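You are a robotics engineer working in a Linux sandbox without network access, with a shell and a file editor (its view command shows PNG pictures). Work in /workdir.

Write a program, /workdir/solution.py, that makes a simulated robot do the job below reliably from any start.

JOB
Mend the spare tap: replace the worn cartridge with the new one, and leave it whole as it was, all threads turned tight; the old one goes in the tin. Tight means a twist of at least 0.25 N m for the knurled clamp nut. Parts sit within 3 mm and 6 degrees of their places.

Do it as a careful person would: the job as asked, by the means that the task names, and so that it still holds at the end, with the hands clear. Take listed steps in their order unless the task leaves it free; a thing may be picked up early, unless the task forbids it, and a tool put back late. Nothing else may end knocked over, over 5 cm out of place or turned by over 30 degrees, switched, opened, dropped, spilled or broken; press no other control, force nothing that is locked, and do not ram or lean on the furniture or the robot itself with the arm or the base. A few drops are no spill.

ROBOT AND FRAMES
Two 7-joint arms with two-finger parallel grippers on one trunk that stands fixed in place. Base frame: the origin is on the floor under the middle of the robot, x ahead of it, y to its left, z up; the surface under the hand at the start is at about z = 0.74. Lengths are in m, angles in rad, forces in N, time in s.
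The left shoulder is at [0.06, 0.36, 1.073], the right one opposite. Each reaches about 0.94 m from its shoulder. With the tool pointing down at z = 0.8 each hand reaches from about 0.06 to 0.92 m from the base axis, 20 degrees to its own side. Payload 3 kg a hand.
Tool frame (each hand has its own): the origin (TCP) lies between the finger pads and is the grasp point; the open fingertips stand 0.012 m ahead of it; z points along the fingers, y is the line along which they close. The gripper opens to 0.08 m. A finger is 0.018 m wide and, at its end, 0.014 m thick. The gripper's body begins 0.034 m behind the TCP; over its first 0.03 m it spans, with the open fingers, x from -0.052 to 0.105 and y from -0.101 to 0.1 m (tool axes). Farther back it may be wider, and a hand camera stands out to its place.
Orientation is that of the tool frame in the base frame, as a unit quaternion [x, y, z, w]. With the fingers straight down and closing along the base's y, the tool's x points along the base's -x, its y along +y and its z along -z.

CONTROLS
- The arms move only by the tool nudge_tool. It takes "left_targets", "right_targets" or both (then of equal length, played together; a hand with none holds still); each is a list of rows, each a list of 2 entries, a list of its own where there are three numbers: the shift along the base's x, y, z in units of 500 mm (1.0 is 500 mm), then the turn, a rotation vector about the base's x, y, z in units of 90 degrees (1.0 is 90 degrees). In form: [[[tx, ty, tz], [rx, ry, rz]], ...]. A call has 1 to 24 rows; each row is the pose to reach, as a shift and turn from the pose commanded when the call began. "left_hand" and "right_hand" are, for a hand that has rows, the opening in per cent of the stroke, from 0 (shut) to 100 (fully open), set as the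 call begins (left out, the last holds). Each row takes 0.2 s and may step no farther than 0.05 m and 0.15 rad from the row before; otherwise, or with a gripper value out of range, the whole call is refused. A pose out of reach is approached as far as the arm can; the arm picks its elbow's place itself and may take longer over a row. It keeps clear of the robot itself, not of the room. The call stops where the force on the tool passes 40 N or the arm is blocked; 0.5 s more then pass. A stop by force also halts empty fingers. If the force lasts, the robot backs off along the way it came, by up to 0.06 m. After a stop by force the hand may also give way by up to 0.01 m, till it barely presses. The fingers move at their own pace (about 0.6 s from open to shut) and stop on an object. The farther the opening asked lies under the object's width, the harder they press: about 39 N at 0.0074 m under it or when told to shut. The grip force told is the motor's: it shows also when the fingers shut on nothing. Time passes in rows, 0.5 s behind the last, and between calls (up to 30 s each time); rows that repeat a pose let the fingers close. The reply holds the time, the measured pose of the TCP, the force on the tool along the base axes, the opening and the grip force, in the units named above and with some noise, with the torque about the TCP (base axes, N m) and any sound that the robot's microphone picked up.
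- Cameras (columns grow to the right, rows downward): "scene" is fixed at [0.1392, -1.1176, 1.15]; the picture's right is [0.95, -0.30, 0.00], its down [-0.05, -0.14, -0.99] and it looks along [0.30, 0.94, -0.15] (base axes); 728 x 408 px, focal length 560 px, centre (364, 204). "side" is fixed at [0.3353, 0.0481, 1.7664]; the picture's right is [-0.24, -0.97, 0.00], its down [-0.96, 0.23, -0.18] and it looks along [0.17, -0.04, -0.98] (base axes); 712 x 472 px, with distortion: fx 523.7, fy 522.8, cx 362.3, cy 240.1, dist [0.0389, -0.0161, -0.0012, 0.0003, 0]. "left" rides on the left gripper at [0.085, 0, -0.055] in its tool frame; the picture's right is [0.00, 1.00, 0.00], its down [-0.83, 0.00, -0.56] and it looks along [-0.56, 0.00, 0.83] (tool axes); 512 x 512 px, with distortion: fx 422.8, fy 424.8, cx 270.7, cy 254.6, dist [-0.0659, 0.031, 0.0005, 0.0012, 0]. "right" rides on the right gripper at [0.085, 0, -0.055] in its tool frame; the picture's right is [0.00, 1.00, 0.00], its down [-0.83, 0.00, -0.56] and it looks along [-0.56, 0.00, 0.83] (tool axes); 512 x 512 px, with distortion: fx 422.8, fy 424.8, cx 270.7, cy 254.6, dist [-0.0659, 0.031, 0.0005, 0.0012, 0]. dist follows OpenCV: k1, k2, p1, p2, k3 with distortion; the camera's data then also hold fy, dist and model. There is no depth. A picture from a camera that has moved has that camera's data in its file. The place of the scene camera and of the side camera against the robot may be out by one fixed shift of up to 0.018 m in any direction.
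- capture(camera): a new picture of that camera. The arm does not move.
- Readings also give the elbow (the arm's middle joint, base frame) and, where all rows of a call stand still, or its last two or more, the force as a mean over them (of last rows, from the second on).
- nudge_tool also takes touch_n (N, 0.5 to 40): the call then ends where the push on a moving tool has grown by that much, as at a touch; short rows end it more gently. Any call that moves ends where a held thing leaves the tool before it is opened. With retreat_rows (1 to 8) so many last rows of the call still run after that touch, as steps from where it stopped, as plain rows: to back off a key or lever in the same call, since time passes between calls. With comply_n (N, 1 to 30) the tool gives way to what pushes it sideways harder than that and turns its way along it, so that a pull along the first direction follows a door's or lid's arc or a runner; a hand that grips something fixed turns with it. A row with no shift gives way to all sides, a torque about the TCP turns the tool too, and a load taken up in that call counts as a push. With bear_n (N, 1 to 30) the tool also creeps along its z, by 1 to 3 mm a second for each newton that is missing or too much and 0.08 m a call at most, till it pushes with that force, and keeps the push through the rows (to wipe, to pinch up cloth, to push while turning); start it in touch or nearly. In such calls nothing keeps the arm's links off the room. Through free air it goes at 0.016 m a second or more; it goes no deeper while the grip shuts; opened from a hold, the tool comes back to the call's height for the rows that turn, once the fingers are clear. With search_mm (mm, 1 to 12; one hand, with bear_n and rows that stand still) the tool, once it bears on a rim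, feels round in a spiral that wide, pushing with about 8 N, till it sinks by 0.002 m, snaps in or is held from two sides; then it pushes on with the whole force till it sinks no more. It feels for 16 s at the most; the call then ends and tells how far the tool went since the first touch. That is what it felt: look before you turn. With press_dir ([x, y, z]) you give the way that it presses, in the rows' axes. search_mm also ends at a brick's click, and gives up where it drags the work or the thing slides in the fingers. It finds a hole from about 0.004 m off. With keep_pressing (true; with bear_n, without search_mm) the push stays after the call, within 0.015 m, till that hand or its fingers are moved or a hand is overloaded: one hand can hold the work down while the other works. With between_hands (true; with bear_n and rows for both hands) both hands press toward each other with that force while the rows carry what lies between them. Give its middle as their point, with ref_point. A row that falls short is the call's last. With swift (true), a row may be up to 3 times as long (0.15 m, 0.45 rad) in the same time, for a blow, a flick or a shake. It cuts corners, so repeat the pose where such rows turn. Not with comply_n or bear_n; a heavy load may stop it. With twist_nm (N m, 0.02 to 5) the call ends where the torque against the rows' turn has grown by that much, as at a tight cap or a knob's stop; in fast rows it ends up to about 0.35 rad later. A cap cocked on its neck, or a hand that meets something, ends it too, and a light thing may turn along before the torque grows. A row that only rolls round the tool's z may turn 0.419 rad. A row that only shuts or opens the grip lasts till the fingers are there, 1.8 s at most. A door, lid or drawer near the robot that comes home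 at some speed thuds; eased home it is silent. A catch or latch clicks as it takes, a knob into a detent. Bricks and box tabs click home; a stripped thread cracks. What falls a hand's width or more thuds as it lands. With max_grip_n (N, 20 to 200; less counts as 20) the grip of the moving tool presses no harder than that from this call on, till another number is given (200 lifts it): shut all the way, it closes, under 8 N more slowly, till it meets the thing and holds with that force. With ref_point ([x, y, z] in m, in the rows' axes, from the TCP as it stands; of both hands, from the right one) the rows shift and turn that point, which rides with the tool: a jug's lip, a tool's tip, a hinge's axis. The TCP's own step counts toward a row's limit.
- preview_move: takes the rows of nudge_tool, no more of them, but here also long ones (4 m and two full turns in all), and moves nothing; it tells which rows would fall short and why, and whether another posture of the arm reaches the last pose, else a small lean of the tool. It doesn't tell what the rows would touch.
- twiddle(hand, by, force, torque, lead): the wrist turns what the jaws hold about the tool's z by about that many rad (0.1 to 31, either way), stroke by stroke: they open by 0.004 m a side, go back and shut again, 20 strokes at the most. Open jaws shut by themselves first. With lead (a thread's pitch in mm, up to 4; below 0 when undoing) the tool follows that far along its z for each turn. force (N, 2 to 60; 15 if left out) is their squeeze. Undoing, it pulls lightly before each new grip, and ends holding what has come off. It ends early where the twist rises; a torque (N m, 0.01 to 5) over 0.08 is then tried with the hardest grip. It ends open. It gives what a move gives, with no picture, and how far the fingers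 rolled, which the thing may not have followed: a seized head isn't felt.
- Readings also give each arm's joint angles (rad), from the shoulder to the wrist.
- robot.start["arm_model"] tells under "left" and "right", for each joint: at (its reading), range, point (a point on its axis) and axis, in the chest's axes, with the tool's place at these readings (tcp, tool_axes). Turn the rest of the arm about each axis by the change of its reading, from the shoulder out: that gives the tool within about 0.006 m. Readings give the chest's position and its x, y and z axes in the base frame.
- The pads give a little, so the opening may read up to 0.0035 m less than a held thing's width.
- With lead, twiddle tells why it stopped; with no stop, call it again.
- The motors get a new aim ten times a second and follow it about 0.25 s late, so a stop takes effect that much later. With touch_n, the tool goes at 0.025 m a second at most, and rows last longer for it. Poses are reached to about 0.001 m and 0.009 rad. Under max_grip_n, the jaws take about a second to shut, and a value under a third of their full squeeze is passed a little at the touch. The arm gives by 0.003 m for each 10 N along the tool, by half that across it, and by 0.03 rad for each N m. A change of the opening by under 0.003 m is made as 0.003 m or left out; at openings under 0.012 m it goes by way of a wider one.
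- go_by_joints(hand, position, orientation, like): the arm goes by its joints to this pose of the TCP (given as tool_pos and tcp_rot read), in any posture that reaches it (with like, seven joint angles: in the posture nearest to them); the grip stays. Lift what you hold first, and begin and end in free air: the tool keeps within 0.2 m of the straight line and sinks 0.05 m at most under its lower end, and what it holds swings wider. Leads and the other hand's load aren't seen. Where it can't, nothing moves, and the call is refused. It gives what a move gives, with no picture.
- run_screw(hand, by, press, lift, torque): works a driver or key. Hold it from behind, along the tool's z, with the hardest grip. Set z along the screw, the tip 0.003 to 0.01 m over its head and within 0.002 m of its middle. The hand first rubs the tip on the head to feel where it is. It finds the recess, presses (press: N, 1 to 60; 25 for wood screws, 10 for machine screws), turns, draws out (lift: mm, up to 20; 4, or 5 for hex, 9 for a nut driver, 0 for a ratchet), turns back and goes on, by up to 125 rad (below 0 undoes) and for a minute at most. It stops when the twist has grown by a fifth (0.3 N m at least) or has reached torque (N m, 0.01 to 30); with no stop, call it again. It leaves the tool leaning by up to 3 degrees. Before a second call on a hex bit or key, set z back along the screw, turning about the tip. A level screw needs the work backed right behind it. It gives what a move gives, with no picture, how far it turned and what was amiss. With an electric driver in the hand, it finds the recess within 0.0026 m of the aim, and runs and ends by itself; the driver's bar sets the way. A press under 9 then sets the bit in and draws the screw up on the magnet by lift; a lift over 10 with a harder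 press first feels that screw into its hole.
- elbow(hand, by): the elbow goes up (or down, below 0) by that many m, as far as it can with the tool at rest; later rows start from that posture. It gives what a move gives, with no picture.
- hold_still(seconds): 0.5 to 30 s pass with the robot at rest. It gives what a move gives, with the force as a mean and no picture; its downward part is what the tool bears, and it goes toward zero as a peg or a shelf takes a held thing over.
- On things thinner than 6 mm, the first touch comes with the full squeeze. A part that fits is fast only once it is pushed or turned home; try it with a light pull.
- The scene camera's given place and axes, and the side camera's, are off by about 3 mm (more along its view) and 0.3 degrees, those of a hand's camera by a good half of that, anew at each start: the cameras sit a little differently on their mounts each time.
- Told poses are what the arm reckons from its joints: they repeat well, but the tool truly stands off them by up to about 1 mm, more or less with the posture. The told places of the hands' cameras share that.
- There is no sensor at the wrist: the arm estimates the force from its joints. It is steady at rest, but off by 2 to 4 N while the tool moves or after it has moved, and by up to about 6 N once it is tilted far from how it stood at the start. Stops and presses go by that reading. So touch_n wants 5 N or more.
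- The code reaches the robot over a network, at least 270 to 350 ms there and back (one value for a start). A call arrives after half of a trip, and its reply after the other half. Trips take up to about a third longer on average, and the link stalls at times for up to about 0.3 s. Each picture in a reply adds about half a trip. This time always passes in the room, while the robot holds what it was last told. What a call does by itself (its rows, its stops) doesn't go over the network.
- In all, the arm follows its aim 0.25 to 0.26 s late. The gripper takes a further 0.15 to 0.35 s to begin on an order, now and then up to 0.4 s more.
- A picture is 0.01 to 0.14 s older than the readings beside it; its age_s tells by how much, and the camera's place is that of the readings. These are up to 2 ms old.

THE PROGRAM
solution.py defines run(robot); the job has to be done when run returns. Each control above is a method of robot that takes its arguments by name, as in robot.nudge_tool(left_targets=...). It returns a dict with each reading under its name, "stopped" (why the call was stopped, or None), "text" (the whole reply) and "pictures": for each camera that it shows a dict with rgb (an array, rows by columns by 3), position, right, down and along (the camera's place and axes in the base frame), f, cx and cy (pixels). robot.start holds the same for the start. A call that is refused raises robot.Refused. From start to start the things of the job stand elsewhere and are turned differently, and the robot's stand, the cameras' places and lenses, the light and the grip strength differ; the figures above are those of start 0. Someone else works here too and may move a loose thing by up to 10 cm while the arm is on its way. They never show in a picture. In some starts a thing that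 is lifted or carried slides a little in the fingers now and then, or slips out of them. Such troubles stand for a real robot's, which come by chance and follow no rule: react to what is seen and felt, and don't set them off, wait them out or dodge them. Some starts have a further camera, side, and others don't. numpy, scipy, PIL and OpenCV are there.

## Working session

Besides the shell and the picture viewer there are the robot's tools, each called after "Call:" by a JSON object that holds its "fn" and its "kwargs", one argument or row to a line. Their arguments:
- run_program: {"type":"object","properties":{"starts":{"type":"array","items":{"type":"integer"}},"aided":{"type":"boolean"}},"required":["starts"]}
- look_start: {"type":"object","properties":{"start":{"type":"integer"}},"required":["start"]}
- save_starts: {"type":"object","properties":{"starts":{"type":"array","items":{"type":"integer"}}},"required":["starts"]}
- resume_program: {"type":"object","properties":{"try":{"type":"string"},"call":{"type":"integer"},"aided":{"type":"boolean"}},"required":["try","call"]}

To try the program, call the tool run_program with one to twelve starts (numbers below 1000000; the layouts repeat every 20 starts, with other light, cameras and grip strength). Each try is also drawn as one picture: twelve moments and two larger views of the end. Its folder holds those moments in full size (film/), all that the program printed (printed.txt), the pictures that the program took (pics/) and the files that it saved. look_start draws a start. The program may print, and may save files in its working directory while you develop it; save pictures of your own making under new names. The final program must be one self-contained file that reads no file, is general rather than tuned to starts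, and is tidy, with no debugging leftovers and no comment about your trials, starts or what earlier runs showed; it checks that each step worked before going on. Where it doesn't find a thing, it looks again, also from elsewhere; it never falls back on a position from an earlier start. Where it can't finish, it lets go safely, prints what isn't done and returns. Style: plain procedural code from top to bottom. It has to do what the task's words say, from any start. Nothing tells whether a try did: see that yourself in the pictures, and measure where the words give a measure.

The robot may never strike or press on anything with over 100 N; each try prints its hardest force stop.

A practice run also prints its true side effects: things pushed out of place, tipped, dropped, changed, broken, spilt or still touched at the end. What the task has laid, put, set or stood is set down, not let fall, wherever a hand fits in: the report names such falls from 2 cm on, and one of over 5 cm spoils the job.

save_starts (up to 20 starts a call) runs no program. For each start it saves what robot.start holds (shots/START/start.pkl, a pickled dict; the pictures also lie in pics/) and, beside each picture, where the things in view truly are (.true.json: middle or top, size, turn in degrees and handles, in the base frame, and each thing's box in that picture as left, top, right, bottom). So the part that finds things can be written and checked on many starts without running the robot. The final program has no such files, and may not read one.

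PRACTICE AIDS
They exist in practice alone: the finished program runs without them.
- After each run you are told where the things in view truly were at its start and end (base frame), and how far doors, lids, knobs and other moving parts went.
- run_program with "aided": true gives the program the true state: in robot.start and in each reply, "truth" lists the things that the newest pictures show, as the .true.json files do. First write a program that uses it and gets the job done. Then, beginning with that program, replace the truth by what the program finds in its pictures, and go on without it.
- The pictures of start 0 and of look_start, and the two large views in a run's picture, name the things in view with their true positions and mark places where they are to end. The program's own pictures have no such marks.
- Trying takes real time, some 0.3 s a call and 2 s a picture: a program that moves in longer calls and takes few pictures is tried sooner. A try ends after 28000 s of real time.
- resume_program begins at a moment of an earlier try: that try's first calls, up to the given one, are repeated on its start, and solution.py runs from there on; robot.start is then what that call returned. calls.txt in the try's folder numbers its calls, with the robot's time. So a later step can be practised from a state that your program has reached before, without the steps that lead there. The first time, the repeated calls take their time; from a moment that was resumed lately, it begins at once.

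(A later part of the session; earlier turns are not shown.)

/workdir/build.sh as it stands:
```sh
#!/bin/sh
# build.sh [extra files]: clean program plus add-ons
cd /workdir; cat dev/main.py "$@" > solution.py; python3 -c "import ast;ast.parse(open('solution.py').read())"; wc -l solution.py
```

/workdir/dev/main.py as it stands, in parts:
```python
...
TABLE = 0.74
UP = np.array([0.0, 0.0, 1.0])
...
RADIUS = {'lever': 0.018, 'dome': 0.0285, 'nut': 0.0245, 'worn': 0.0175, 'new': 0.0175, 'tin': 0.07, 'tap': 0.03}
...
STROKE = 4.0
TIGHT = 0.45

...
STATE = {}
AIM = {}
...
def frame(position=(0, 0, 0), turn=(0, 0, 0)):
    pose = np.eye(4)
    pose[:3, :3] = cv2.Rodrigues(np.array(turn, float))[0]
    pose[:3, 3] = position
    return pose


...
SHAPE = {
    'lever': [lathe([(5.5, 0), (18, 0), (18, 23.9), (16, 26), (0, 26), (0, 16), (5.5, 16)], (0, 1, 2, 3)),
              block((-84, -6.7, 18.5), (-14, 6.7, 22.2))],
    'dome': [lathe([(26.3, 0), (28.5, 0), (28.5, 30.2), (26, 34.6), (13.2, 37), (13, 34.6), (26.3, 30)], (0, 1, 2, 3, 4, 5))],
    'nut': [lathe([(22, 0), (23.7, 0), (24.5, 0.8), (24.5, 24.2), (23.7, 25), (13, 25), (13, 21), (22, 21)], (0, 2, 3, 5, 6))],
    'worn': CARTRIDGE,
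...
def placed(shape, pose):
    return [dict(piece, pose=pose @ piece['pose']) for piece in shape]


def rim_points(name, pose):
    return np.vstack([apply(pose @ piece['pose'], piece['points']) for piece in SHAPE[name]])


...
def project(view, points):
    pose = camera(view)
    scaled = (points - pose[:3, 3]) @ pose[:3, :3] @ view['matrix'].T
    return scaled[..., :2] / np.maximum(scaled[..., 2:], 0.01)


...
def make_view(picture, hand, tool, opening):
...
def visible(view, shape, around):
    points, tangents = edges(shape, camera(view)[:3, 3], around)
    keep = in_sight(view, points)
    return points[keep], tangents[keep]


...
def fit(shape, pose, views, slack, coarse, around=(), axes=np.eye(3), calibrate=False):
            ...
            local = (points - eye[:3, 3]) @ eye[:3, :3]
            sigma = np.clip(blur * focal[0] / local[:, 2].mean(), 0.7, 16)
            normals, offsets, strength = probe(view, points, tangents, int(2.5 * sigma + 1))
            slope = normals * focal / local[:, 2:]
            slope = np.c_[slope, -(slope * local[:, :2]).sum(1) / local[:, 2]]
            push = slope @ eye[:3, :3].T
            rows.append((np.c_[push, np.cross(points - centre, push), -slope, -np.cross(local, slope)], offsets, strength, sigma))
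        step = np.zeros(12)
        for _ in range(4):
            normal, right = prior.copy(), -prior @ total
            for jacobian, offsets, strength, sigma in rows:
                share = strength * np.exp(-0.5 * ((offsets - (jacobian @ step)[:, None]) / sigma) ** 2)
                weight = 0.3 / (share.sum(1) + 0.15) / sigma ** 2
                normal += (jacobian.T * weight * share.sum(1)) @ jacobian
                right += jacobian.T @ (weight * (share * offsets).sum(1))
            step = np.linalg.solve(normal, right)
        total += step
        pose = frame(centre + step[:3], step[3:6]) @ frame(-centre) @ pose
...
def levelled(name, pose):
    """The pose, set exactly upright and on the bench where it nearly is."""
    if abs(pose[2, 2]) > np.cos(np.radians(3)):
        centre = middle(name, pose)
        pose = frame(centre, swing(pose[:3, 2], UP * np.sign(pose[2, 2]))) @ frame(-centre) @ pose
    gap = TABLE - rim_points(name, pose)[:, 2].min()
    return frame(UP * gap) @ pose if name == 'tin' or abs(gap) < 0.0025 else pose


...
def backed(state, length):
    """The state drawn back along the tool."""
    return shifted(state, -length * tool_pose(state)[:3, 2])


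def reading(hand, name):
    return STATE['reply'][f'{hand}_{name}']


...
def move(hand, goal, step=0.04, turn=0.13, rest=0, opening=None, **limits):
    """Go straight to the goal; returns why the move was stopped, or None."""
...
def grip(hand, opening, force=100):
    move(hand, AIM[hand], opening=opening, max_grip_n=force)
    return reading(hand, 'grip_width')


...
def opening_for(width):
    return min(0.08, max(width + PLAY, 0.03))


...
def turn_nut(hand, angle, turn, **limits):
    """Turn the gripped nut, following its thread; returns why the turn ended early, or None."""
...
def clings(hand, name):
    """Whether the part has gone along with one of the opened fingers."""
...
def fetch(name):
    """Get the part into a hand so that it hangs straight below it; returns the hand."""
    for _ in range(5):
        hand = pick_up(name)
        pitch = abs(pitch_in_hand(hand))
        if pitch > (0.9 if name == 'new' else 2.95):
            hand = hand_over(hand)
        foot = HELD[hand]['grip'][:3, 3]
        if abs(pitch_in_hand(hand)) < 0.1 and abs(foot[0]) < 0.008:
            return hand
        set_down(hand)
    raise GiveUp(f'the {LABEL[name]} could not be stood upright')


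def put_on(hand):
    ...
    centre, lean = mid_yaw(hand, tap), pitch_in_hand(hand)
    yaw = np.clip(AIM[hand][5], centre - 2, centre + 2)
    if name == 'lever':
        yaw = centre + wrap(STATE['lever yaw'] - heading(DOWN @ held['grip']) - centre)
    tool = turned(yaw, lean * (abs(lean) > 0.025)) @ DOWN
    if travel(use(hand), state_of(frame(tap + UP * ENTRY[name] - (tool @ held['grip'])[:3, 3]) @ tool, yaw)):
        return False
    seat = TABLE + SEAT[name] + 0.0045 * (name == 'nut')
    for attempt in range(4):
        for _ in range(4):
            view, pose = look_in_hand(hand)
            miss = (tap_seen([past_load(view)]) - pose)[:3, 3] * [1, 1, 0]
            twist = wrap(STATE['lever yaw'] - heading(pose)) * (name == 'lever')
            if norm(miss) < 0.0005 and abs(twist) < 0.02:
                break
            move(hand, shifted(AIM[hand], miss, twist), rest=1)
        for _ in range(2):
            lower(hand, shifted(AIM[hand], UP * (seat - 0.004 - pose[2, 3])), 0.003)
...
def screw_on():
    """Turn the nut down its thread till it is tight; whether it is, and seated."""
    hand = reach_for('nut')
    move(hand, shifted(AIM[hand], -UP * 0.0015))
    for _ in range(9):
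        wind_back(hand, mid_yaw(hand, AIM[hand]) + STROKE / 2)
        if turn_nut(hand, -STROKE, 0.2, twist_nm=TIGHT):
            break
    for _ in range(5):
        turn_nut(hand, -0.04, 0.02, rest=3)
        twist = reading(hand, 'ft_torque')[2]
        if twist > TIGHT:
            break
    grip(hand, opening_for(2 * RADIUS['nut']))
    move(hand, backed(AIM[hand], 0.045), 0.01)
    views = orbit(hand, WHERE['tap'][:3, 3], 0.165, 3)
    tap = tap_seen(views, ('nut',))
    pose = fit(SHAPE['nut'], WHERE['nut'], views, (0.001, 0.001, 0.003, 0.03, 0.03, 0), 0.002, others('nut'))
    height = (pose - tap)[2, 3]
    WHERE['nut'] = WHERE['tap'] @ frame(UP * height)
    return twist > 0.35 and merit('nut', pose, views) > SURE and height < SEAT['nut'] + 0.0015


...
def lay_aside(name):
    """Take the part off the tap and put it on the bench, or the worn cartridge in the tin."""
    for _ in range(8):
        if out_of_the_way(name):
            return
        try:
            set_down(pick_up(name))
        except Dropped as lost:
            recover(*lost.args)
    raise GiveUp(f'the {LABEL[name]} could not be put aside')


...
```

View /workdir/runs/023_start0/film.png

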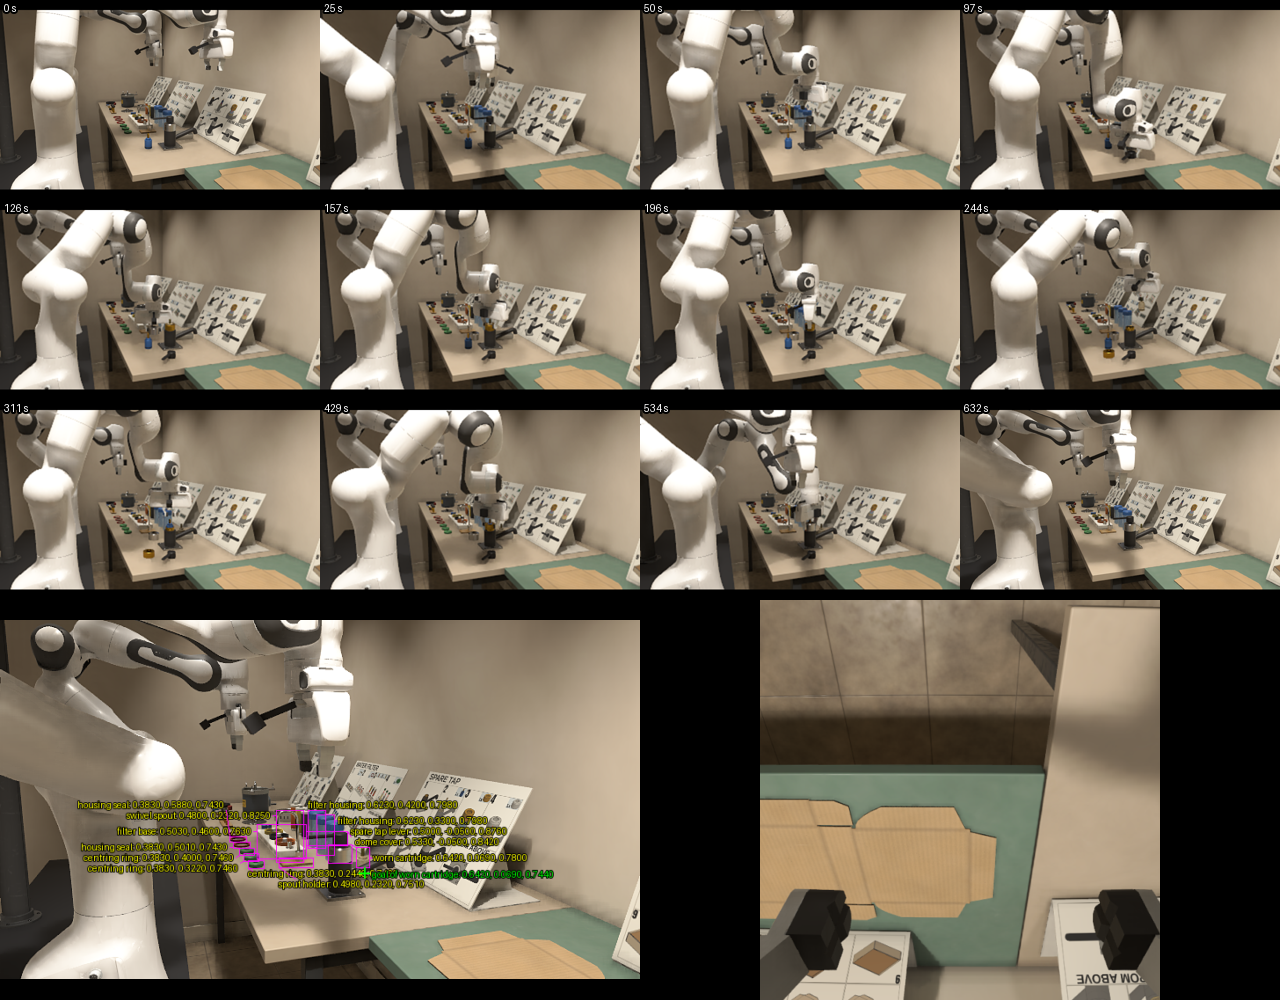

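```bash
cd /workdir; awk '/> screw_on/,/< screw_on/' runs/023_start0/log.txt | cut -c1-250 | sed 's/^ *//' | tail -42; awk '/> press_home/,/< press_home/' runs/023_start0/log.txt | cut -c1-250| sed 's/^ *//'
```

```text
= plan_grasp nut -> [right, [ 0.5328 -0.0501  0.8515  0.      0.      1.0472], 0.0490]  
mv r [ 0.5328 -0.0501  0.901   0.      0.      1.0472] e [ 1.7  0.3 -0.1] [ 0.6 -0.2  0. ] F [1.3, -1.6, 0.2] Tz 0.17 w 0.0648 j7 -0.213
mv r [ 0.5328 -0.0501  0.8825  0.      0.      1.0472] e [1.1 0.5 0.7] [ 0.6 -0.2  0.1] F [1.0, 0.2, 2.3] Tz 0.2 w 0.0648 j7 -0.188
= track nut -> True v67 merit 0.67 [ 0.5322 -0.0507  0.8314] tilt 0.1 yaw -86.5 TRUE [0.533, -0.05, 0.844] foot 0.831 tilt 0 yaw -21.0 
mv r [ 0.5322 -0.0507  0.8824  0.      0.      1.0472] e [ 1.5  0.  -0.4] [ 0.6 -0.2  0.1] F [1.4, 0.2, 1.4] Tz 0.16 w 0.0648 j7 -0.188
mv r [ 0.5322 -0.0507  0.8514 -0.0004  0.0009  1.0472] e [ 1.3  0.1 -0.2] [ 0.6 -0.1  0.1] F [0.9, -1.5, -0.3] Tz 0.19 w 0.0648 j7 -0.134
= track nut -> True v68 merit 0.62 [ 0.5323 -0.0511  0.8315] tilt 0.1 yaw -86.5 TRUE [0.533, -0.05, 0.844] foot 0.831 tilt 0 yaw -21.0 
mv r [ 0.531  -0.0513  0.8514 -0.0004  0.0009  1.0472] e [ 1.5 -0.1  0. ] [ 0.6 -0.1  0.1] F [3.0, -1.1, 0.0] Tz 0.14 w 0.0648 j7 -0.134
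mv r [ 0.531  -0.0513  0.8514 -0.0004  0.0009  1.0472] e [1.8 0.3 0.1] [ 0.3 -0.   0.1] F [2.4, -0.8, -0.2] Tz 0.11 w 0.0485 j7 -0.133
< reach_for -> right  
mv r [ 0.531  -0.0513  0.8499 -0.0004  0.0009  1.0472] e [1.8 0.3 1.6] [ 0.3 -0.   0.1] F [4.8, -1.5, 1.6] Tz 0.11 w 0.0485 j7 -0.131
mv r [ 0.531  -0.0513  0.8499 -0.0004  0.0009  1.0472] e [1.3 0.5 0.3] [ 0.3 -0.   0.1] F [1.0, 1.7, -1.1] Tz 0.06 w 0.0615 j7 -0.129
mv r [ 0.531  -0.0513  0.8499 -0.0004  0.0009  3.5925] e [ 0.9 -0.   0.3] [-0.4  0.1  0.2] F [-0.1, -0.6, -1.1] Tz 0.04 w 0.0615 j7 -2.428
mv r [ 0.531  -0.0513  0.8499 -0.0004  0.0009  3.5925] e [ 0.9  0.7 -0.2] [-0.4  0.1 -0.1] F [0.1, 0.4, -1.2] Tz 0.09 w 0.0493 j7 -2.423
mv r [ 0.531  -0.0513  0.8489 -0.0004  0.0009 -0.4075] e [ 3.3  0.4 -0.2] [ 0.1 -0.7 -0.4] F [7.0, 1.4, 0.2] Tz 0.13 w 0.0493 j7 1.197
mv r [ 0.531  -0.0513  0.8489 -0.0004  0.0009 -0.4075] e [ 3.4  0.4 -0.1] [ 0.1 -0.7 -0.7] F [1.8, -0.5, -0.8] Tz 0.09 w 0.0612 j7 1.201
mv r [ 0.531  -0.0513  0.8489 -0.0004  0.0009  3.5925] e [ 1.1 -0.4  0.3] [-0.3  0.2  0.3] F [1.9, -1.9, 0.7] Tz -0.1 w 0.0612 j7 -2.431
mv r [ 0.531  -0.0513  0.8489 -0.0004  0.0009  3.5925] e [0.7 0.8 0.3] [-0.2  0.4 -0.2] F [-1.4, -1.4, 0.6] Tz -0.09 w 0.0488 j7 -2.424
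mv r [ 0.531  -0.0513  0.848  -0.0004  0.0009 -0.4075] e [3.4 0.6 0.2] [-0.  -0.4 -0.2] F [6.1, 2.8, 1.7] Tz 0.06 w 0.0488 j7 1.19
mv r [ 0.531  -0.0513  0.848  -0.0004  0.0009 -0.4075] e [3.5 0.6 0.2] [-0.  -0.4 -0.2] F [0.3, 0.2, 1.8] Tz 0.07 w 0.0607 j7 1.189
mv r [ 0.531  -0.0513  0.848  -0.0004  0.0009  3.5925] e [1.2 0.1 0.3] [-0.4  0.1  0.2] F [0.0, 0.0, -0.7] Tz 0.16 w 0.0607 j7 -2.419
mv r [ 0.531  -0.0513  0.848  -0.0004  0.0009  3.5925] e [0.7 0.4 0.1] [-0.3  0.2 -0.1] F [-1.7, 0.4, -0.2] Tz 0.06 w 0.0483 j7 -2.417
mv r [ 0.531  -0.0513  0.847  -0.0004  0.0009 -0.4075] e [3.4 0.6 0.2] [-0.1 -0.5 -0.1] F [5.4, 2.6, 0.4] Tz 0.06 w 0.0483 j7 1.194
mv r [ 0.531  -0.0513  0.847  -0.0004  0.0009 -0.4075] e [3.5 0.6 0.3] [-0.2 -0.4 -0.2] F [0.5, -0.4, -0.1] Tz 0.03 w 0.0612 j7 1.194
mv r [ 0.531  -0.0513  0.847  -0.0004  0.0009  3.5925] e [0.9 1.1 0.5] [-0.3  0.2  0.5] F [1.6, -0.4, -1.4] Tz 0.1 w 0.0612 j7 -2.429
mv r [ 0.531  -0.0513  0.847  -0.0004  0.0009  3.5925] e [0.9 0.7 0.1] [-0.2  0.3  0. ] F [1.1, -1.1, -0.4] Tz 0.22 w 0.0488 j7 -2.423
mv r [ 0.531  -0.0513  0.8461 -0.0004  0.0009 -0.4075] e [3.2 0.7 0. ] [-0.1 -0.5 -0.4] F [7.8, 2.4, -0.5] Tz 0.11 w 0.0485 j7 1.204
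mv r [ 0.531  -0.0513  0.8461 -0.0004  0.0009 -0.4075] e [3.3 0.6 0. ] [-0.1 -0.6 -0.8] F [1.1, 0.6, 0.2] Tz 0.11 w 0.0605 j7 1.21
mv r [ 0.531  -0.0513  0.8461 -0.0004  0.0009  3.5925] e [0.9 1.  0. ] [-0.3  0.2  0.5] F [3.5, -0.7, -0.7] Tz -0.07 w 0.0605 j7 -2.426
mv r [ 0.531  -0.0513  0.8461 -0.0004  0.0009  3.5925] e [ 0.4  0.6 -0.1] [-0.2  0.3  0. ] F [-1.2, 0.0, -0.8] Tz -0.12 w 0.049 j7 -2.421
mv r [ 0.5333 -0.0499  0.8452  0.0038 -0.0073  0.454 ] e [0. 0. 0.] [0. 0. 0.] F [-3.8, -2.3, 2.2] Tz -0.01 w 0.0485 j7 0.405 !! stopped in row 18 (right hand): the torque grew by the amount asked; the commanded pose is now the measured on
mv r [ 0.5333 -0.0499  0.8452  0.0038 -0.0073  0.414 ] e [0.3 0.1 0. ] [-0.   0.1  0.5] F [-4.0, -2.0, 2.5] Tz 0.27 w 0.0483 j7 0.433
mv r [ 0.5333 -0.0499  0.8452  0.0038 -0.0073  0.374 ] e [0.4 0.1 0. ] [-0.2  0.2  0.7] F [-5.2, -3.6, 2.5] Tz 0.29 w 0.0483 j7 0.464
mv r [ 0.5333 -0.0499  0.8452  0.0038 -0.0073  0.334 ] e [ 0.4  0.1 -0.1] [-0.   0.1  1. ] F [-4.1, -2.6, 1.2] Tz 0.46 w 0.0483 j7 0.496
mv r [ 0.5333 -0.0499  0.8452  0.0038 -0.0073  0.334 ] e [1.1 0.4 0.5] [ 0.1 -0.1  0.2] F [0.7, -0.2, -0.6] Tz 0.03 w 0.0655 j7 0.51
mv r [ 0.533  -0.0501  0.8902  0.0038 -0.0073  0.334 ] e [ 1.1  0.4 -0.2] [ 0.1 -0.1  0.2] F [1.0, -0.9, -1.9] Tz -0.23 w 0.0655 j7 0.452
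mv r [ 0.533  -0.0501  0.9012  0.0038 -0.0073  0.334 ] e [0.9 0.4 0.3] [ 0.1 -0.1  0.2] F [2.5, 0.6, -1.5] Tz -0.14 w 0.0655 j7 0.436
mv r [ 0.5328 -0.0501  0.905   0.      0.     -0.4075] e [ 1.5 -0.2  0.4] [ 0.2 -0.2  0.2] F [1.2, -0.4, 0.4] Tz 0.06 w 0.0655 j7 1.122
mv r [ 0.5328 -0.0501  0.905   0.      0.      1.5925] e [0.9 0.3 0.2] [ 0.1 -0.1  0.2] F [0.3, -1.1, -0.5] Tz 0.05 w 0.0655 j7 -0.74
mv r [ 0.5328 -0.0501  0.905   0.      0.      3.5925] e [ 1.2  0.2 -0.4] [-0.   0.1  0.3] F [-0.4, -0.8, -1.1] Tz 0.04 w 0.0655 j7 -2.527
= tap_seen [v69, v70, v71] -> [ 0.5327 -0.0501  0.7403] tilt 0.1 yaw -0.0  
< screw_on -> True  cpu 1.4
> press_home dome t=536
mv l [ 0.533  -0.0488  0.901   0.      0.     -0.9135] e [-0.5 -0.9 -0.1] [-0.2 -0.2 -0.2] F [-1.2, 2.0, 0.7] Tz -0.08 w 0.0722 j7 -0.229
mv l [0.36 0.4  1.08 0.   0.   0.  ] e [-0.7 -0.8 -0.8] [-0.  -0.6 -0.3] F [-2.6, 1.3, 0.7] Tz -0.13 w 0.0722 j7 0.119
mv r [ 0.5328 -0.0501  0.901   0.      0.     -0.0024] e [ 0.7  0.4 -0.9] [-0.1  0.1  0.4] F [-0.1, -0.2, 1.5] Tz 0.07 w 0.0285 j7 0.716
mv r [ 0.5328 -0.0501  0.892   0.      0.     -0.0024] e [ 1.   0.4 -0.5] [-0.1  0.1  0.4] F [1.7, -1.0, 1.1] Tz 0.14 w 0.0285 j7 0.723
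mv r [ 0.5328 -0.0501  0.861   0.      0.     -0.0024] e [ 1.   1.2 11.1] [-0.1 -0.   0.5] F [-6.4, -5.5, 25.4] Tz 0.2 w 0.028 j7 0.742 !! heard: snap
mv r [ 0.5328 -0.0501  0.892   0.      0.     -0.0024] e [ 1.   0.6 -0.5] [-0.1 -0.   0.4] F [1.2, -1.4, -1.4] Tz -0.06 w 0.0285 j7 0.723
mv r [ 0.5328 -0.0501  0.892   0.      0.     -0.0024] e [ 1.   0.7 -0.5] [-0.1  0.1  0.4] F [0.9, -1.6, -1.5] Tz -0.05 w 0.0795 j7 0.723
mv r [ 0.5328 -0.0501  0.901   0.      0.     -0.0024] e [ 0.8  0.6 -0.7] [-0.1  0.1  0.4] F [1.7, -0.8, 0.0] Tz 0.0 w 0.0795 j7 0.714
mv r [ 0.5328 -0.0501  0.93    0.      0.     -0.4075] e [ 0.9  0.8 -0.4] [ 0.1 -0.   0.2] F [1.1, -1.1, -1.9] Tz -0.07 w 0.0795 j7 1.077
mv r [ 0.5328 -0.0501  0.93    0.      0.      1.5925] e [0.5 0.4 0.1] [-0.   0.   0.5] F [0.5, 1.0, -0.1] Tz -0.2 w 0.0795 j7 -0.84
mv r [ 0.5328 -0.0501  0.93    0.      0.      3.5925] e [ 0.8  0.2 -0.9] [ 0.  -0.1  0.4] F [2.2, 0.1, 0.2] Tz 0.07 w 0.0795 j7 -2.688
< press_home -> True  
> press_home lever t=601
mv r [ 0.5328 -0.0501  0.9306  0.      0.     -0.0024] e [ 1.5  0.6 -0. ] [-0.1 -0.   0.4] F [0.6, -1.0, -1.0] Tz 0.05 w 0.0118 j7 0.726
mv r [ 0.5328 -0.0501  0.921   0.      0.     -0.0024] e [1.4 0.6 0.1] [-0.1  0.1  0.4] F [1.7, 0.8, -0.6] Tz 0.12 w 0.0118 j7 0.737
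mv r [ 0.5328 -0.0501  0.9012  0.      0.     -0.0024] e [ 1.3  1.7 -0. ] [-0.1  0.1  0.4] F [0.4, -2.0, -0.1] Tz 0.21 w 0.0115 j7 0.757 !! heard: snap
mv r [ 0.5328 -0.0501  0.921   0.      0.     -0.0024] e [ 1.5  1.4 -0.1] [-0.1  0.1  0.4] F [1.1, -1.3, -2.0] Tz -0.08 w 0.0118 j7 0.737
mv r [ 0.5328 -0.0501  0.921   0.      0.     -0.0024] e [1.6 1.4 0.1] [-0.1 -0.   0.4] F [0.9, -1.3, -2.2] Tz -0.07 w 0.0795 j7 0.737
mv r [ 0.5328 -0.0501  0.93    0.      0.     -0.4075] e [1.8 1.5 0.3] [-0.1  0.1  0.4] F [1.0, -1.2, -1.3] Tz -0.02 w 0.0795 j7 1.108
mv r [ 0.5328 -0.0501  0.93    0.      0.     -0.4075] e [0.1 0.3 0. ] [-0.1  0.1 -0.1] F [2.3, 0.2, 0.1] Tz 0.02 w 0.0795 j7 1.114
mv r [ 0.5328 -0.0501  0.93    0.      0.      1.5925] e [ 0.6  0.3 -0.4] [-0.   0.3  0.2] F [-0.2, -0.1, -1.5] Tz -0.06 w 0.0795 j7 -0.789
mv r [ 0.5328 -0.0501  0.93    0.      0.      3.5925] e [-0.2  0.3 -0.3] [-0.1  0.1  0.4] F [1.6, 0.5, -0.4] Tz 0.12 w 0.0795 j7 -2.595
< press_home -> True  
```

```bash
cd /workdir; awk '/> centre_cartridge/,/< centre_cartridge/' runs/023_start0/log.txt | cut -c1-200 | sed 's/^ *//'; awk '/> unscrew/,/< unscrew/' runs/023_start0/log.txt | cut -c1-200 | sed 's/^ *//' | tail -12
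```

```text
> centre_cartridge t=295
mv r [ 0.5328 -0.0501  0.905   0.      0.     -0.4075] e [ 1.5 -0.1 -0.2] [-0.2 -0.3 -0.1] F [1.8, -0.2, -1.3] Tz 0.11 w 0.0302 j7 1.141
mv r [ 0.5328 -0.0501  0.905   0.      0.      0.9258] e [ 1.1  0.5 -0.6] [ 0.2 -0.4  0.2] F [1.7, -0.3, 0.5] Tz 0.14 w 0.0302 j7 -0.108
mv r [ 0.5328 -0.0501  0.905   0.      0.      2.2592] e [ 1.2  0.6 -0.1] [0.  0.1 0.1] F [1.0, -1.0, -0.2] Tz 0.03 w 0.0302 j7 -1.323
mv r [ 0.5328 -0.0501  0.905   0.      0.      3.5925] e [ 0.9  0.1 -0.2] [-0.2 -0.1 -0.2] F [2.3, -1.3, -1.1] Tz 0.05 w 0.0302 j7 -2.506
= tap_seen [v49, v50, v51, v52] -> [ 0.5328 -0.0502  0.7401] tilt 0.1 yaw 0.1  
= cartridge_offset right -> [[ 0.5328 -0.0502  0.7401], [-0.0005  0.0002 -0.    ]] merit 0.70 off [-0.53  0.23 -0.  ] 
mv r [ 0.5328 -0.0502  0.901   0.      0.      1.1697] e [ 1.7  0.1 -0.3] [ 0.4 -0.2 -0.2] F [0.6, -0.9, -0.8] Tz -0.02 w 0.0222 j7 -0.339
mv r [ 0.5328 -0.0502  0.871   0.      0.      1.1697] e [ 1.   0.  -0.5] [ 0.4 -0.2 -0.1] F [0.6, -1.3, -0.1] Tz 0.04 w 0.0222 j7 -0.284
mv r [ 0.5322 -0.05    0.871   0.      0.      1.1697] e [ 1.6 -0.2 -0.4] [ 0.4 -0.2 -0.1] F [0.7, -1.4, -0.1] Tz 0.03 w 0.0222 j7 -0.284
mv r [ 0.5317 -0.0498  0.871   0.      0.      1.1697] e [ 1.   0.1 -0.6] [ 0.4 -0.2 -0.1] F [0.9, -0.5, -1.2] Tz 0.03 w 0.0222 j7 -0.283
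mv r [ 0.5318 -0.0498  0.871   0.      0.      1.1697] e [ 0.9  0.  -0.6] [ 0.4 -0.2 -0.1] F [1.0, -0.5, -1.1] Tz 0.03 w 0.0222 j7 -0.283
mv r [ 0.532  -0.0499  0.871   0.      0.      1.1697] e [ 0.7  0.2 -0.6] [ 0.4 -0.2 -0.1] F [0.7, -0.3, -1.2] Tz 0.02 w 0.0222 j7 -0.283
mv r [ 0.5321 -0.0499  0.871   0.      0.      1.1697] e [ 0.6  0.2 -0.6] [ 0.4 -0.2 -0.1] F [1.2, -0.3, -1.3] Tz 0.01 w 0.0222 j7 -0.283
mv r [ 0.5323 -0.05    0.871   0.      0.      1.1697] e [ 0.5  0.3 -0.6] [ 0.4 -0.2 -0.1] F [1.2, -0.3, -1.2] Tz 0.01 w 0.0222 j7 -0.283
mv r [ 0.5323 -0.05    0.871   0.      0.      1.1697] e [ 1.4  0.1 -0.4] [ 0.4 -0.2 -0.1] F [0.0, -0.8, -1.1] Tz -0.01 w 0.0222 j7 -0.284
mv r [ 0.5319 -0.0499  0.871   0.      0.      1.1697] e [ 1.1  0.3 -0.4] [ 0.4 -0.2 -0.1] F [-0.8, -1.4, -0.8] Tz -0.05 w 0.0222 j7 -0.283
mv r [ 0.5319 -0.0499  0.871   0.      0.      1.1697] e [ 1.1  0.2 -0.4] [ 0.4 -0.2 -0.1] F [-0.5, -1.4, -0.6] Tz -0.05 w 0.0095 j7 -0.283
mv r [ 0.5319 -0.0499  0.871   0.      0.      1.1697] e [ 1.1  0.2 -0.3] [ 0.4 -0.2 -0.1] F [-0.9, -1.3, -0.7] Tz -0.03 w 0.0225 j7 -0.283
mv r [ 0.5319 -0.0499  0.901   0.      0.      1.1697] e [ 1.4 -0.3 -0.8] [ 0.4 -0.3 -0.1] F [0.5, -2.0, -2.7] Tz -0.06 w 0.0225 j7 -0.328
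mv r [ 0.5328 -0.0501  0.905   0.      0.     -0.4075] e [ 1.1  0.1 -0.6] [ 0.2 -0.3 -0.2] F [2.1, -1.1, -0.5] Tz 0.01 w 0.0225 j7 1.134
mv r [ 0.5328 -0.0501  0.905   0.      0.      0.9258] e [ 1.3  0.5 -0.1] [ 0.4 -0.1 -0.1] F [0.2, -1.0, -0.4] Tz -0.01 w 0.0225 j7 -0.115
mv r [ 0.5328 -0.0501  0.905   0.      0.      2.2592] e [1.1 0.2 0. ] [0.2 0.1 0.1] F [2.7, -0.4, -1.7] Tz -0.03 w 0.0225 j7 -1.333
mv r [ 0.5328 -0.0501  0.905   0.      0.      3.5925] e [ 1.   0.4 -0.3] [-0.1 -0.  -0.2] F [1.9, -2.7, -1.7] Tz -0.02 w 0.0225 j7 -2.512
= tap_seen [v53, v54, v55, v56] -> [ 0.5328 -0.0503  0.7398] tilt 0.1 yaw 0.2  
= cartridge_offset right -> [[ 0.5328 -0.0503  0.7398], [-0.0005  0.0003  0.    ]] merit 0.69 off [-0.51  0.28  0.  ] 
mv r [ 0.5328 -0.0503  0.901   0.      0.      1.0619] e [ 0.9 -0.4 -0.5] [ 0.4 -0.2 -0.2] F [0.6, -1.9, -0.1] Tz 0.07 w 0.0225 j7 -0.234
mv r [ 0.5328 -0.0503  0.871   0.      0.      1.0619] e [ 1.   0.1 -0.2] [ 0.3 -0.2 -0.2] F [2.2, -0.7, 0.6] Tz 0.1 w 0.0225 j7 -0.192
mv r [ 0.5324 -0.0501  0.871   0.      0.      1.0619] e [ 0.5  0.2 -0.2] [ 0.3 -0.2 -0.2] F [2.7, -0.5, 0.5] Tz 0.15 w 0.0225 j7 -0.19
mv r [ 0.5325 -0.0501  0.871   0.      0.      1.0619] e [ 0.4  0.1 -0.3] [ 0.3 -0.2 -0.2] F [2.8, -0.3, 0.4] Tz 0.13 w 0.0225 j7 -0.19
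mv r [ 0.5325 -0.0501  0.871   0.      0.      1.0619] e [ 0.4  0.1 -0.3] [ 0.3 -0.2 -0.2] F [2.7, -0.4, 0.4] Tz 0.12 w 0.0095 j7 -0.19
mv r [ 0.5325 -0.0501  0.871   0.      0.      1.0619] e [ 0.4  0.1 -0.3] [ 0.3 -0.2 -0.2] F [3.0, -0.6, 0.5] Tz 0.11 w 0.0225 j7 -0.19
mv r [ 0.5325 -0.0501  0.901   0.      0.      1.0619] e [ 1.3 -0.2 -0.4] [ 0.3 -0.2 -0.2] F [0.9, -0.1, -0.3] Tz 0.0 w 0.0225 j7 -0.234
mv r [ 0.5328 -0.0501  0.905   0.      0.     -0.4075] e [ 1.2  0.1 -0.3] [-0.1 -0.3  0. ] F [1.3, -1.3, -2.0] Tz 0.08 w 0.0225 j7 1.129
mv r [ 0.5328 -0.0501  0.905   0.      0.      0.9258] e [ 1.6 -0.3 -0.5] [ 0.3 -0.3  0.3] F [0.2, 0.4, -1.0] Tz -0.03 w 0.0225 j7 -0.117
mv r [ 0.5328 -0.0501  0.905   0.      0.      2.2592] e [ 1.2  0.6 -0.6] [ 0.   0.1 -0. ] F [1.5, -1.4, -1.1] Tz 0.02 w 0.0225 j7 -1.332
mv r [ 0.5328 -0.0501  0.905   0.      0.      3.5925] e [ 1.1  0.  -0.4] [-0.2  0.1 -0.1] F [3.3, -0.8, -0.9] Tz 0.13 w 0.0225 j7 -2.515
= tap_seen [v57, v58, v59, v60] -> [ 0.5327 -0.0503  0.74  ] tilt 0.1 yaw 0.2  
= cartridge_offset right -> [[ 0.5327 -0.0503  0.74  ], [-0.0002  0.      0.    ]] merit 0.71 off [-0.15  0.02  0.  ] 
< centre_cartridge -> True  cpu 2.5
mv r [ 0.5324 -0.0508  0.8498 -0.0004  0.0004  3.5919] e [0.7 0.5 0.4] [-0.3  0.3 -0.1] F [1.8, -1.1, -1.1] Tz -0.03 w 0.0615 j7 -2.634
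mv r [ 0.5324 -0.0508  0.8498 -0.0004  0.0004 -0.4081] e [1.3 0.4 0.8] [ 0.1 -0.3 -0.5] F [0.6, -1.6, 1.5] Tz -0.2 w 0.0615 j7 1.002
mv r [ 0.5324 -0.0508  0.8498 -0.0004  0.0004 -0.4081] e [1.7 0.4 0.8] [-0.  -0.2 -0. ] F [2.1, -1.5, 0.9] Tz -0.19 w 0.0485 j7 0.997
mv r [ 0.5324 -0.0508  0.8508 -0.0004  0.0004  3.5919] e [-0.2  0.5  0.7] [-0.1  0.1  0.3] F [-2.2, -1.1, 0.7] Tz -0.17 w 0.0485 j7 -2.635
mv r [ 0.5324 -0.0508  0.8548 -0.0004  0.0004  3.5919] e [-0.2  0.5 -3.3] [-0.1  0.2  0.2] F [-1.4, 1.0, -7.0] Tz -0.1 w 0.0485 j7 -2.634
mv r [ 0.5324 -0.0508  0.8508 -0.0004  0.0004  3.5919] e [-0.2  0.5  0.6] [-0.1  0.2  0.2] F [-3.3, -1.0, 0.6] Tz -0.12 w 0.0485 j7 -2.634
mv r [ 0.5324 -0.0508  0.8508 -0.0004  0.0004  3.5919] e [-0.1  0.5  0.7] [-0.1  0.2  0.2] F [0.9, -0.5, 0.6] Tz -0.18 w 0.0605 j7 -2.634
mv r [ 0.5324 -0.0508  0.8508 -0.0004  0.0004 -0.4081] e [1.1 0.2 1. ] [-0.3 -0.4 -0.4] F [1.5, -1.2, -1.0] Tz 0.01 w 0.0605 j7 1.014
mv r [ 0.5324 -0.0508  0.8508 -0.0004  0.0004 -0.4081] e [ 1.5  0.3 -0.1] [-0.2 -0.4 -0.2] F [2.1, -1.1, -2.9] Tz 0.0 w 0.049 j7 1.009
mv r [ 0.5324 -0.0508  0.8517 -0.0004  0.0004  3.5919] e [ 0.4  0.3 -0.2] [-0.1  0.4  0.4] F [-2.0, -0.1, 0.8] Tz -0.15 w 0.049 j7 -2.635
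mv r [ 0.5324 -0.0508  0.8557 -0.0004  0.0004  3.5919] e [ 0.9  0.3 -0.4] [-0.2  0.4  0.1] F [-0.2, -0.1, -4.0] Tz -0.16 w 0.049 j7 -2.637
< unscrew -> None  
```

```bash
cd /workdir; python3 - <<'E'
import re
s=open('dev/main.py').read()
s=s.replace("""    gap = TABLE - rim_points(name, pose)[:, 2].min()
    return frame(UP * gap) @ pose if name == 'tin' or abs(gap) < 0.0025 else pose""","""    gap = TABLE - (pose[2, 3] if name == 'tin' else rim_points(name, pose)[:, 2].min())
    return frame(UP * gap) @ pose if abs(gap) < 0.0025 else pose""")
s=s.replace("TIGHT = 0.45","TIGHT = 0.55")
s=s.replace("""    grip(hand, opening_for(2 * RADIUS['nut']))
    move(hand, backed(AIM[hand], 0.045), 0.01)
    views""","""    grip(hand, opening_for(2 * RADIUS['nut']))
    twist -= reading(hand, 'ft_torque')[2]
    move(hand, backed(AIM[hand], 0.045), 0.01)
    views""")
s=s.replace("""    for _ in range(5):
        turn_nut(hand, -0.04, 0.02, rest=3)""","""    for _ in range(8):
        turn_nut(hand, -0.04, 0.02, rest=3)""")
s=s.replace("return twist > 0.35 and","return twist > 0.32 and")
s=s.replace("    for attempt in range(4):\n        for _ in range(4):","    for _ in range(4):\n        for _ in range(4):")
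open('dev/main.py','w').write(s)
E
cat > dev/rv.py <<'E'
"""replay tools for the new pickles"""
import pickle, sys, glob, cv2, numpy as np
sys.path.insert(0,'/workdir/dev')
import main as M
np.set_printoptions(suppress=True, precision=4, linewidth=200)
def load(run, n, state=True):
    d=pickle.load(open(glob.glob('/workdir/runs/%s*/v%03d.pkl'%(run,n))[0],'rb'))
    d['pic']['rgb']=cv2.imdecode(d['png'],1)
    if state:
        for k in ('WHERE','HELD','MOUNT','AIM'):
            getattr(M,k).clear(); getattr(M,k).update(d[k])
        M.STATE.update(d['extra'])
        f=glob.glob('/workdir/runs/%s*/map.pkl'%run)
        if f: M.STATE['map']=pickle.load(open(f[0],'rb'))
    v=M.make_view(d['pic'],d['hand'],d['tool'],d['w']); v['n']=n; v['d']=d
    return v
def image(v):
    p=v['d']['pic']
    return cv2.undistort(p['rgb'],v['matrix'],np.array(p.get('dist',np.zeros(5)),float))[...,::-1].copy()
def draw(v, things=None, scale=1.0, crop=None):
    im=cv2.resize(image(v),None,fx=scale,fy=scale,interpolation=cv2.INTER_CUBIC)
    if things is None:
        things=list(v['d']['WHERE'].items())+[(h['name'],v['tool']@h['grip']) for k,h in v['d']['HELD'].items() if k==v['hand']]
    for name,pose in things:
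        pts,_=M.visible(v,M.placed(M.SHAPE[name],pose),[p for n,q in things if q is not pose for p in M.placed(M.SHAPE[n],q)])
        for x,y in M.project(v,pts) if len(pts) else []:
            cv2.circle(im,(int((x+.5)*scale),int((y+.5)*scale)),1,(0,255,0),-1)
    cv2.putText(im,'v%d t%.0f'%(v['n'],v['d']['t']),(5,18),0,0.6,(0,255,255),2)
    return im
def grid(ims,cols,out):
    ims=list(ims)
    while len(ims)%cols: ims.append(np.zeros_like(ims[0]))
    cv2.imwrite(out,np.vstack([np.hstack(ims[i:i+cols]) for i in range(0,len(ims),cols)]))
if __name__=='__main__':
    run=sys.argv[1]; ns=[]
    for a in sys.argv[4:]:
        ns+=range(int(a.split('-')[0]),int(a.split('-')[-1])+1)
    grid([draw(load(run,n),scale=float(sys.argv[3])) for n in ns],int(sys.argv[2]),'/tmp/o.png')
E
cat > lg.sh <<'E'
#!/bin/sh
# lg.sh run : short story of a run
f=$(ls -d /workdir/runs/$1*)/log.txt
grep -E 'search|recover|hand_over|!!|cartridge_offset|False|^ > |fit_on|Error|File|clings.*True' $f | grep -vE 'reachable|clings.*False|heard: (snap|pop) *$|< fit_on|torque grew' | sed -E 's/ +/ /g; s/mv (.) \[[^]]*\] e \[[^]]*\] \[[^]]*\]/mv \1/' | cut -c1-${2:-190}
E
chmod +x lg.sh; ./build.sh dev/dbg.py
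```

```text
1383 solution.py
```

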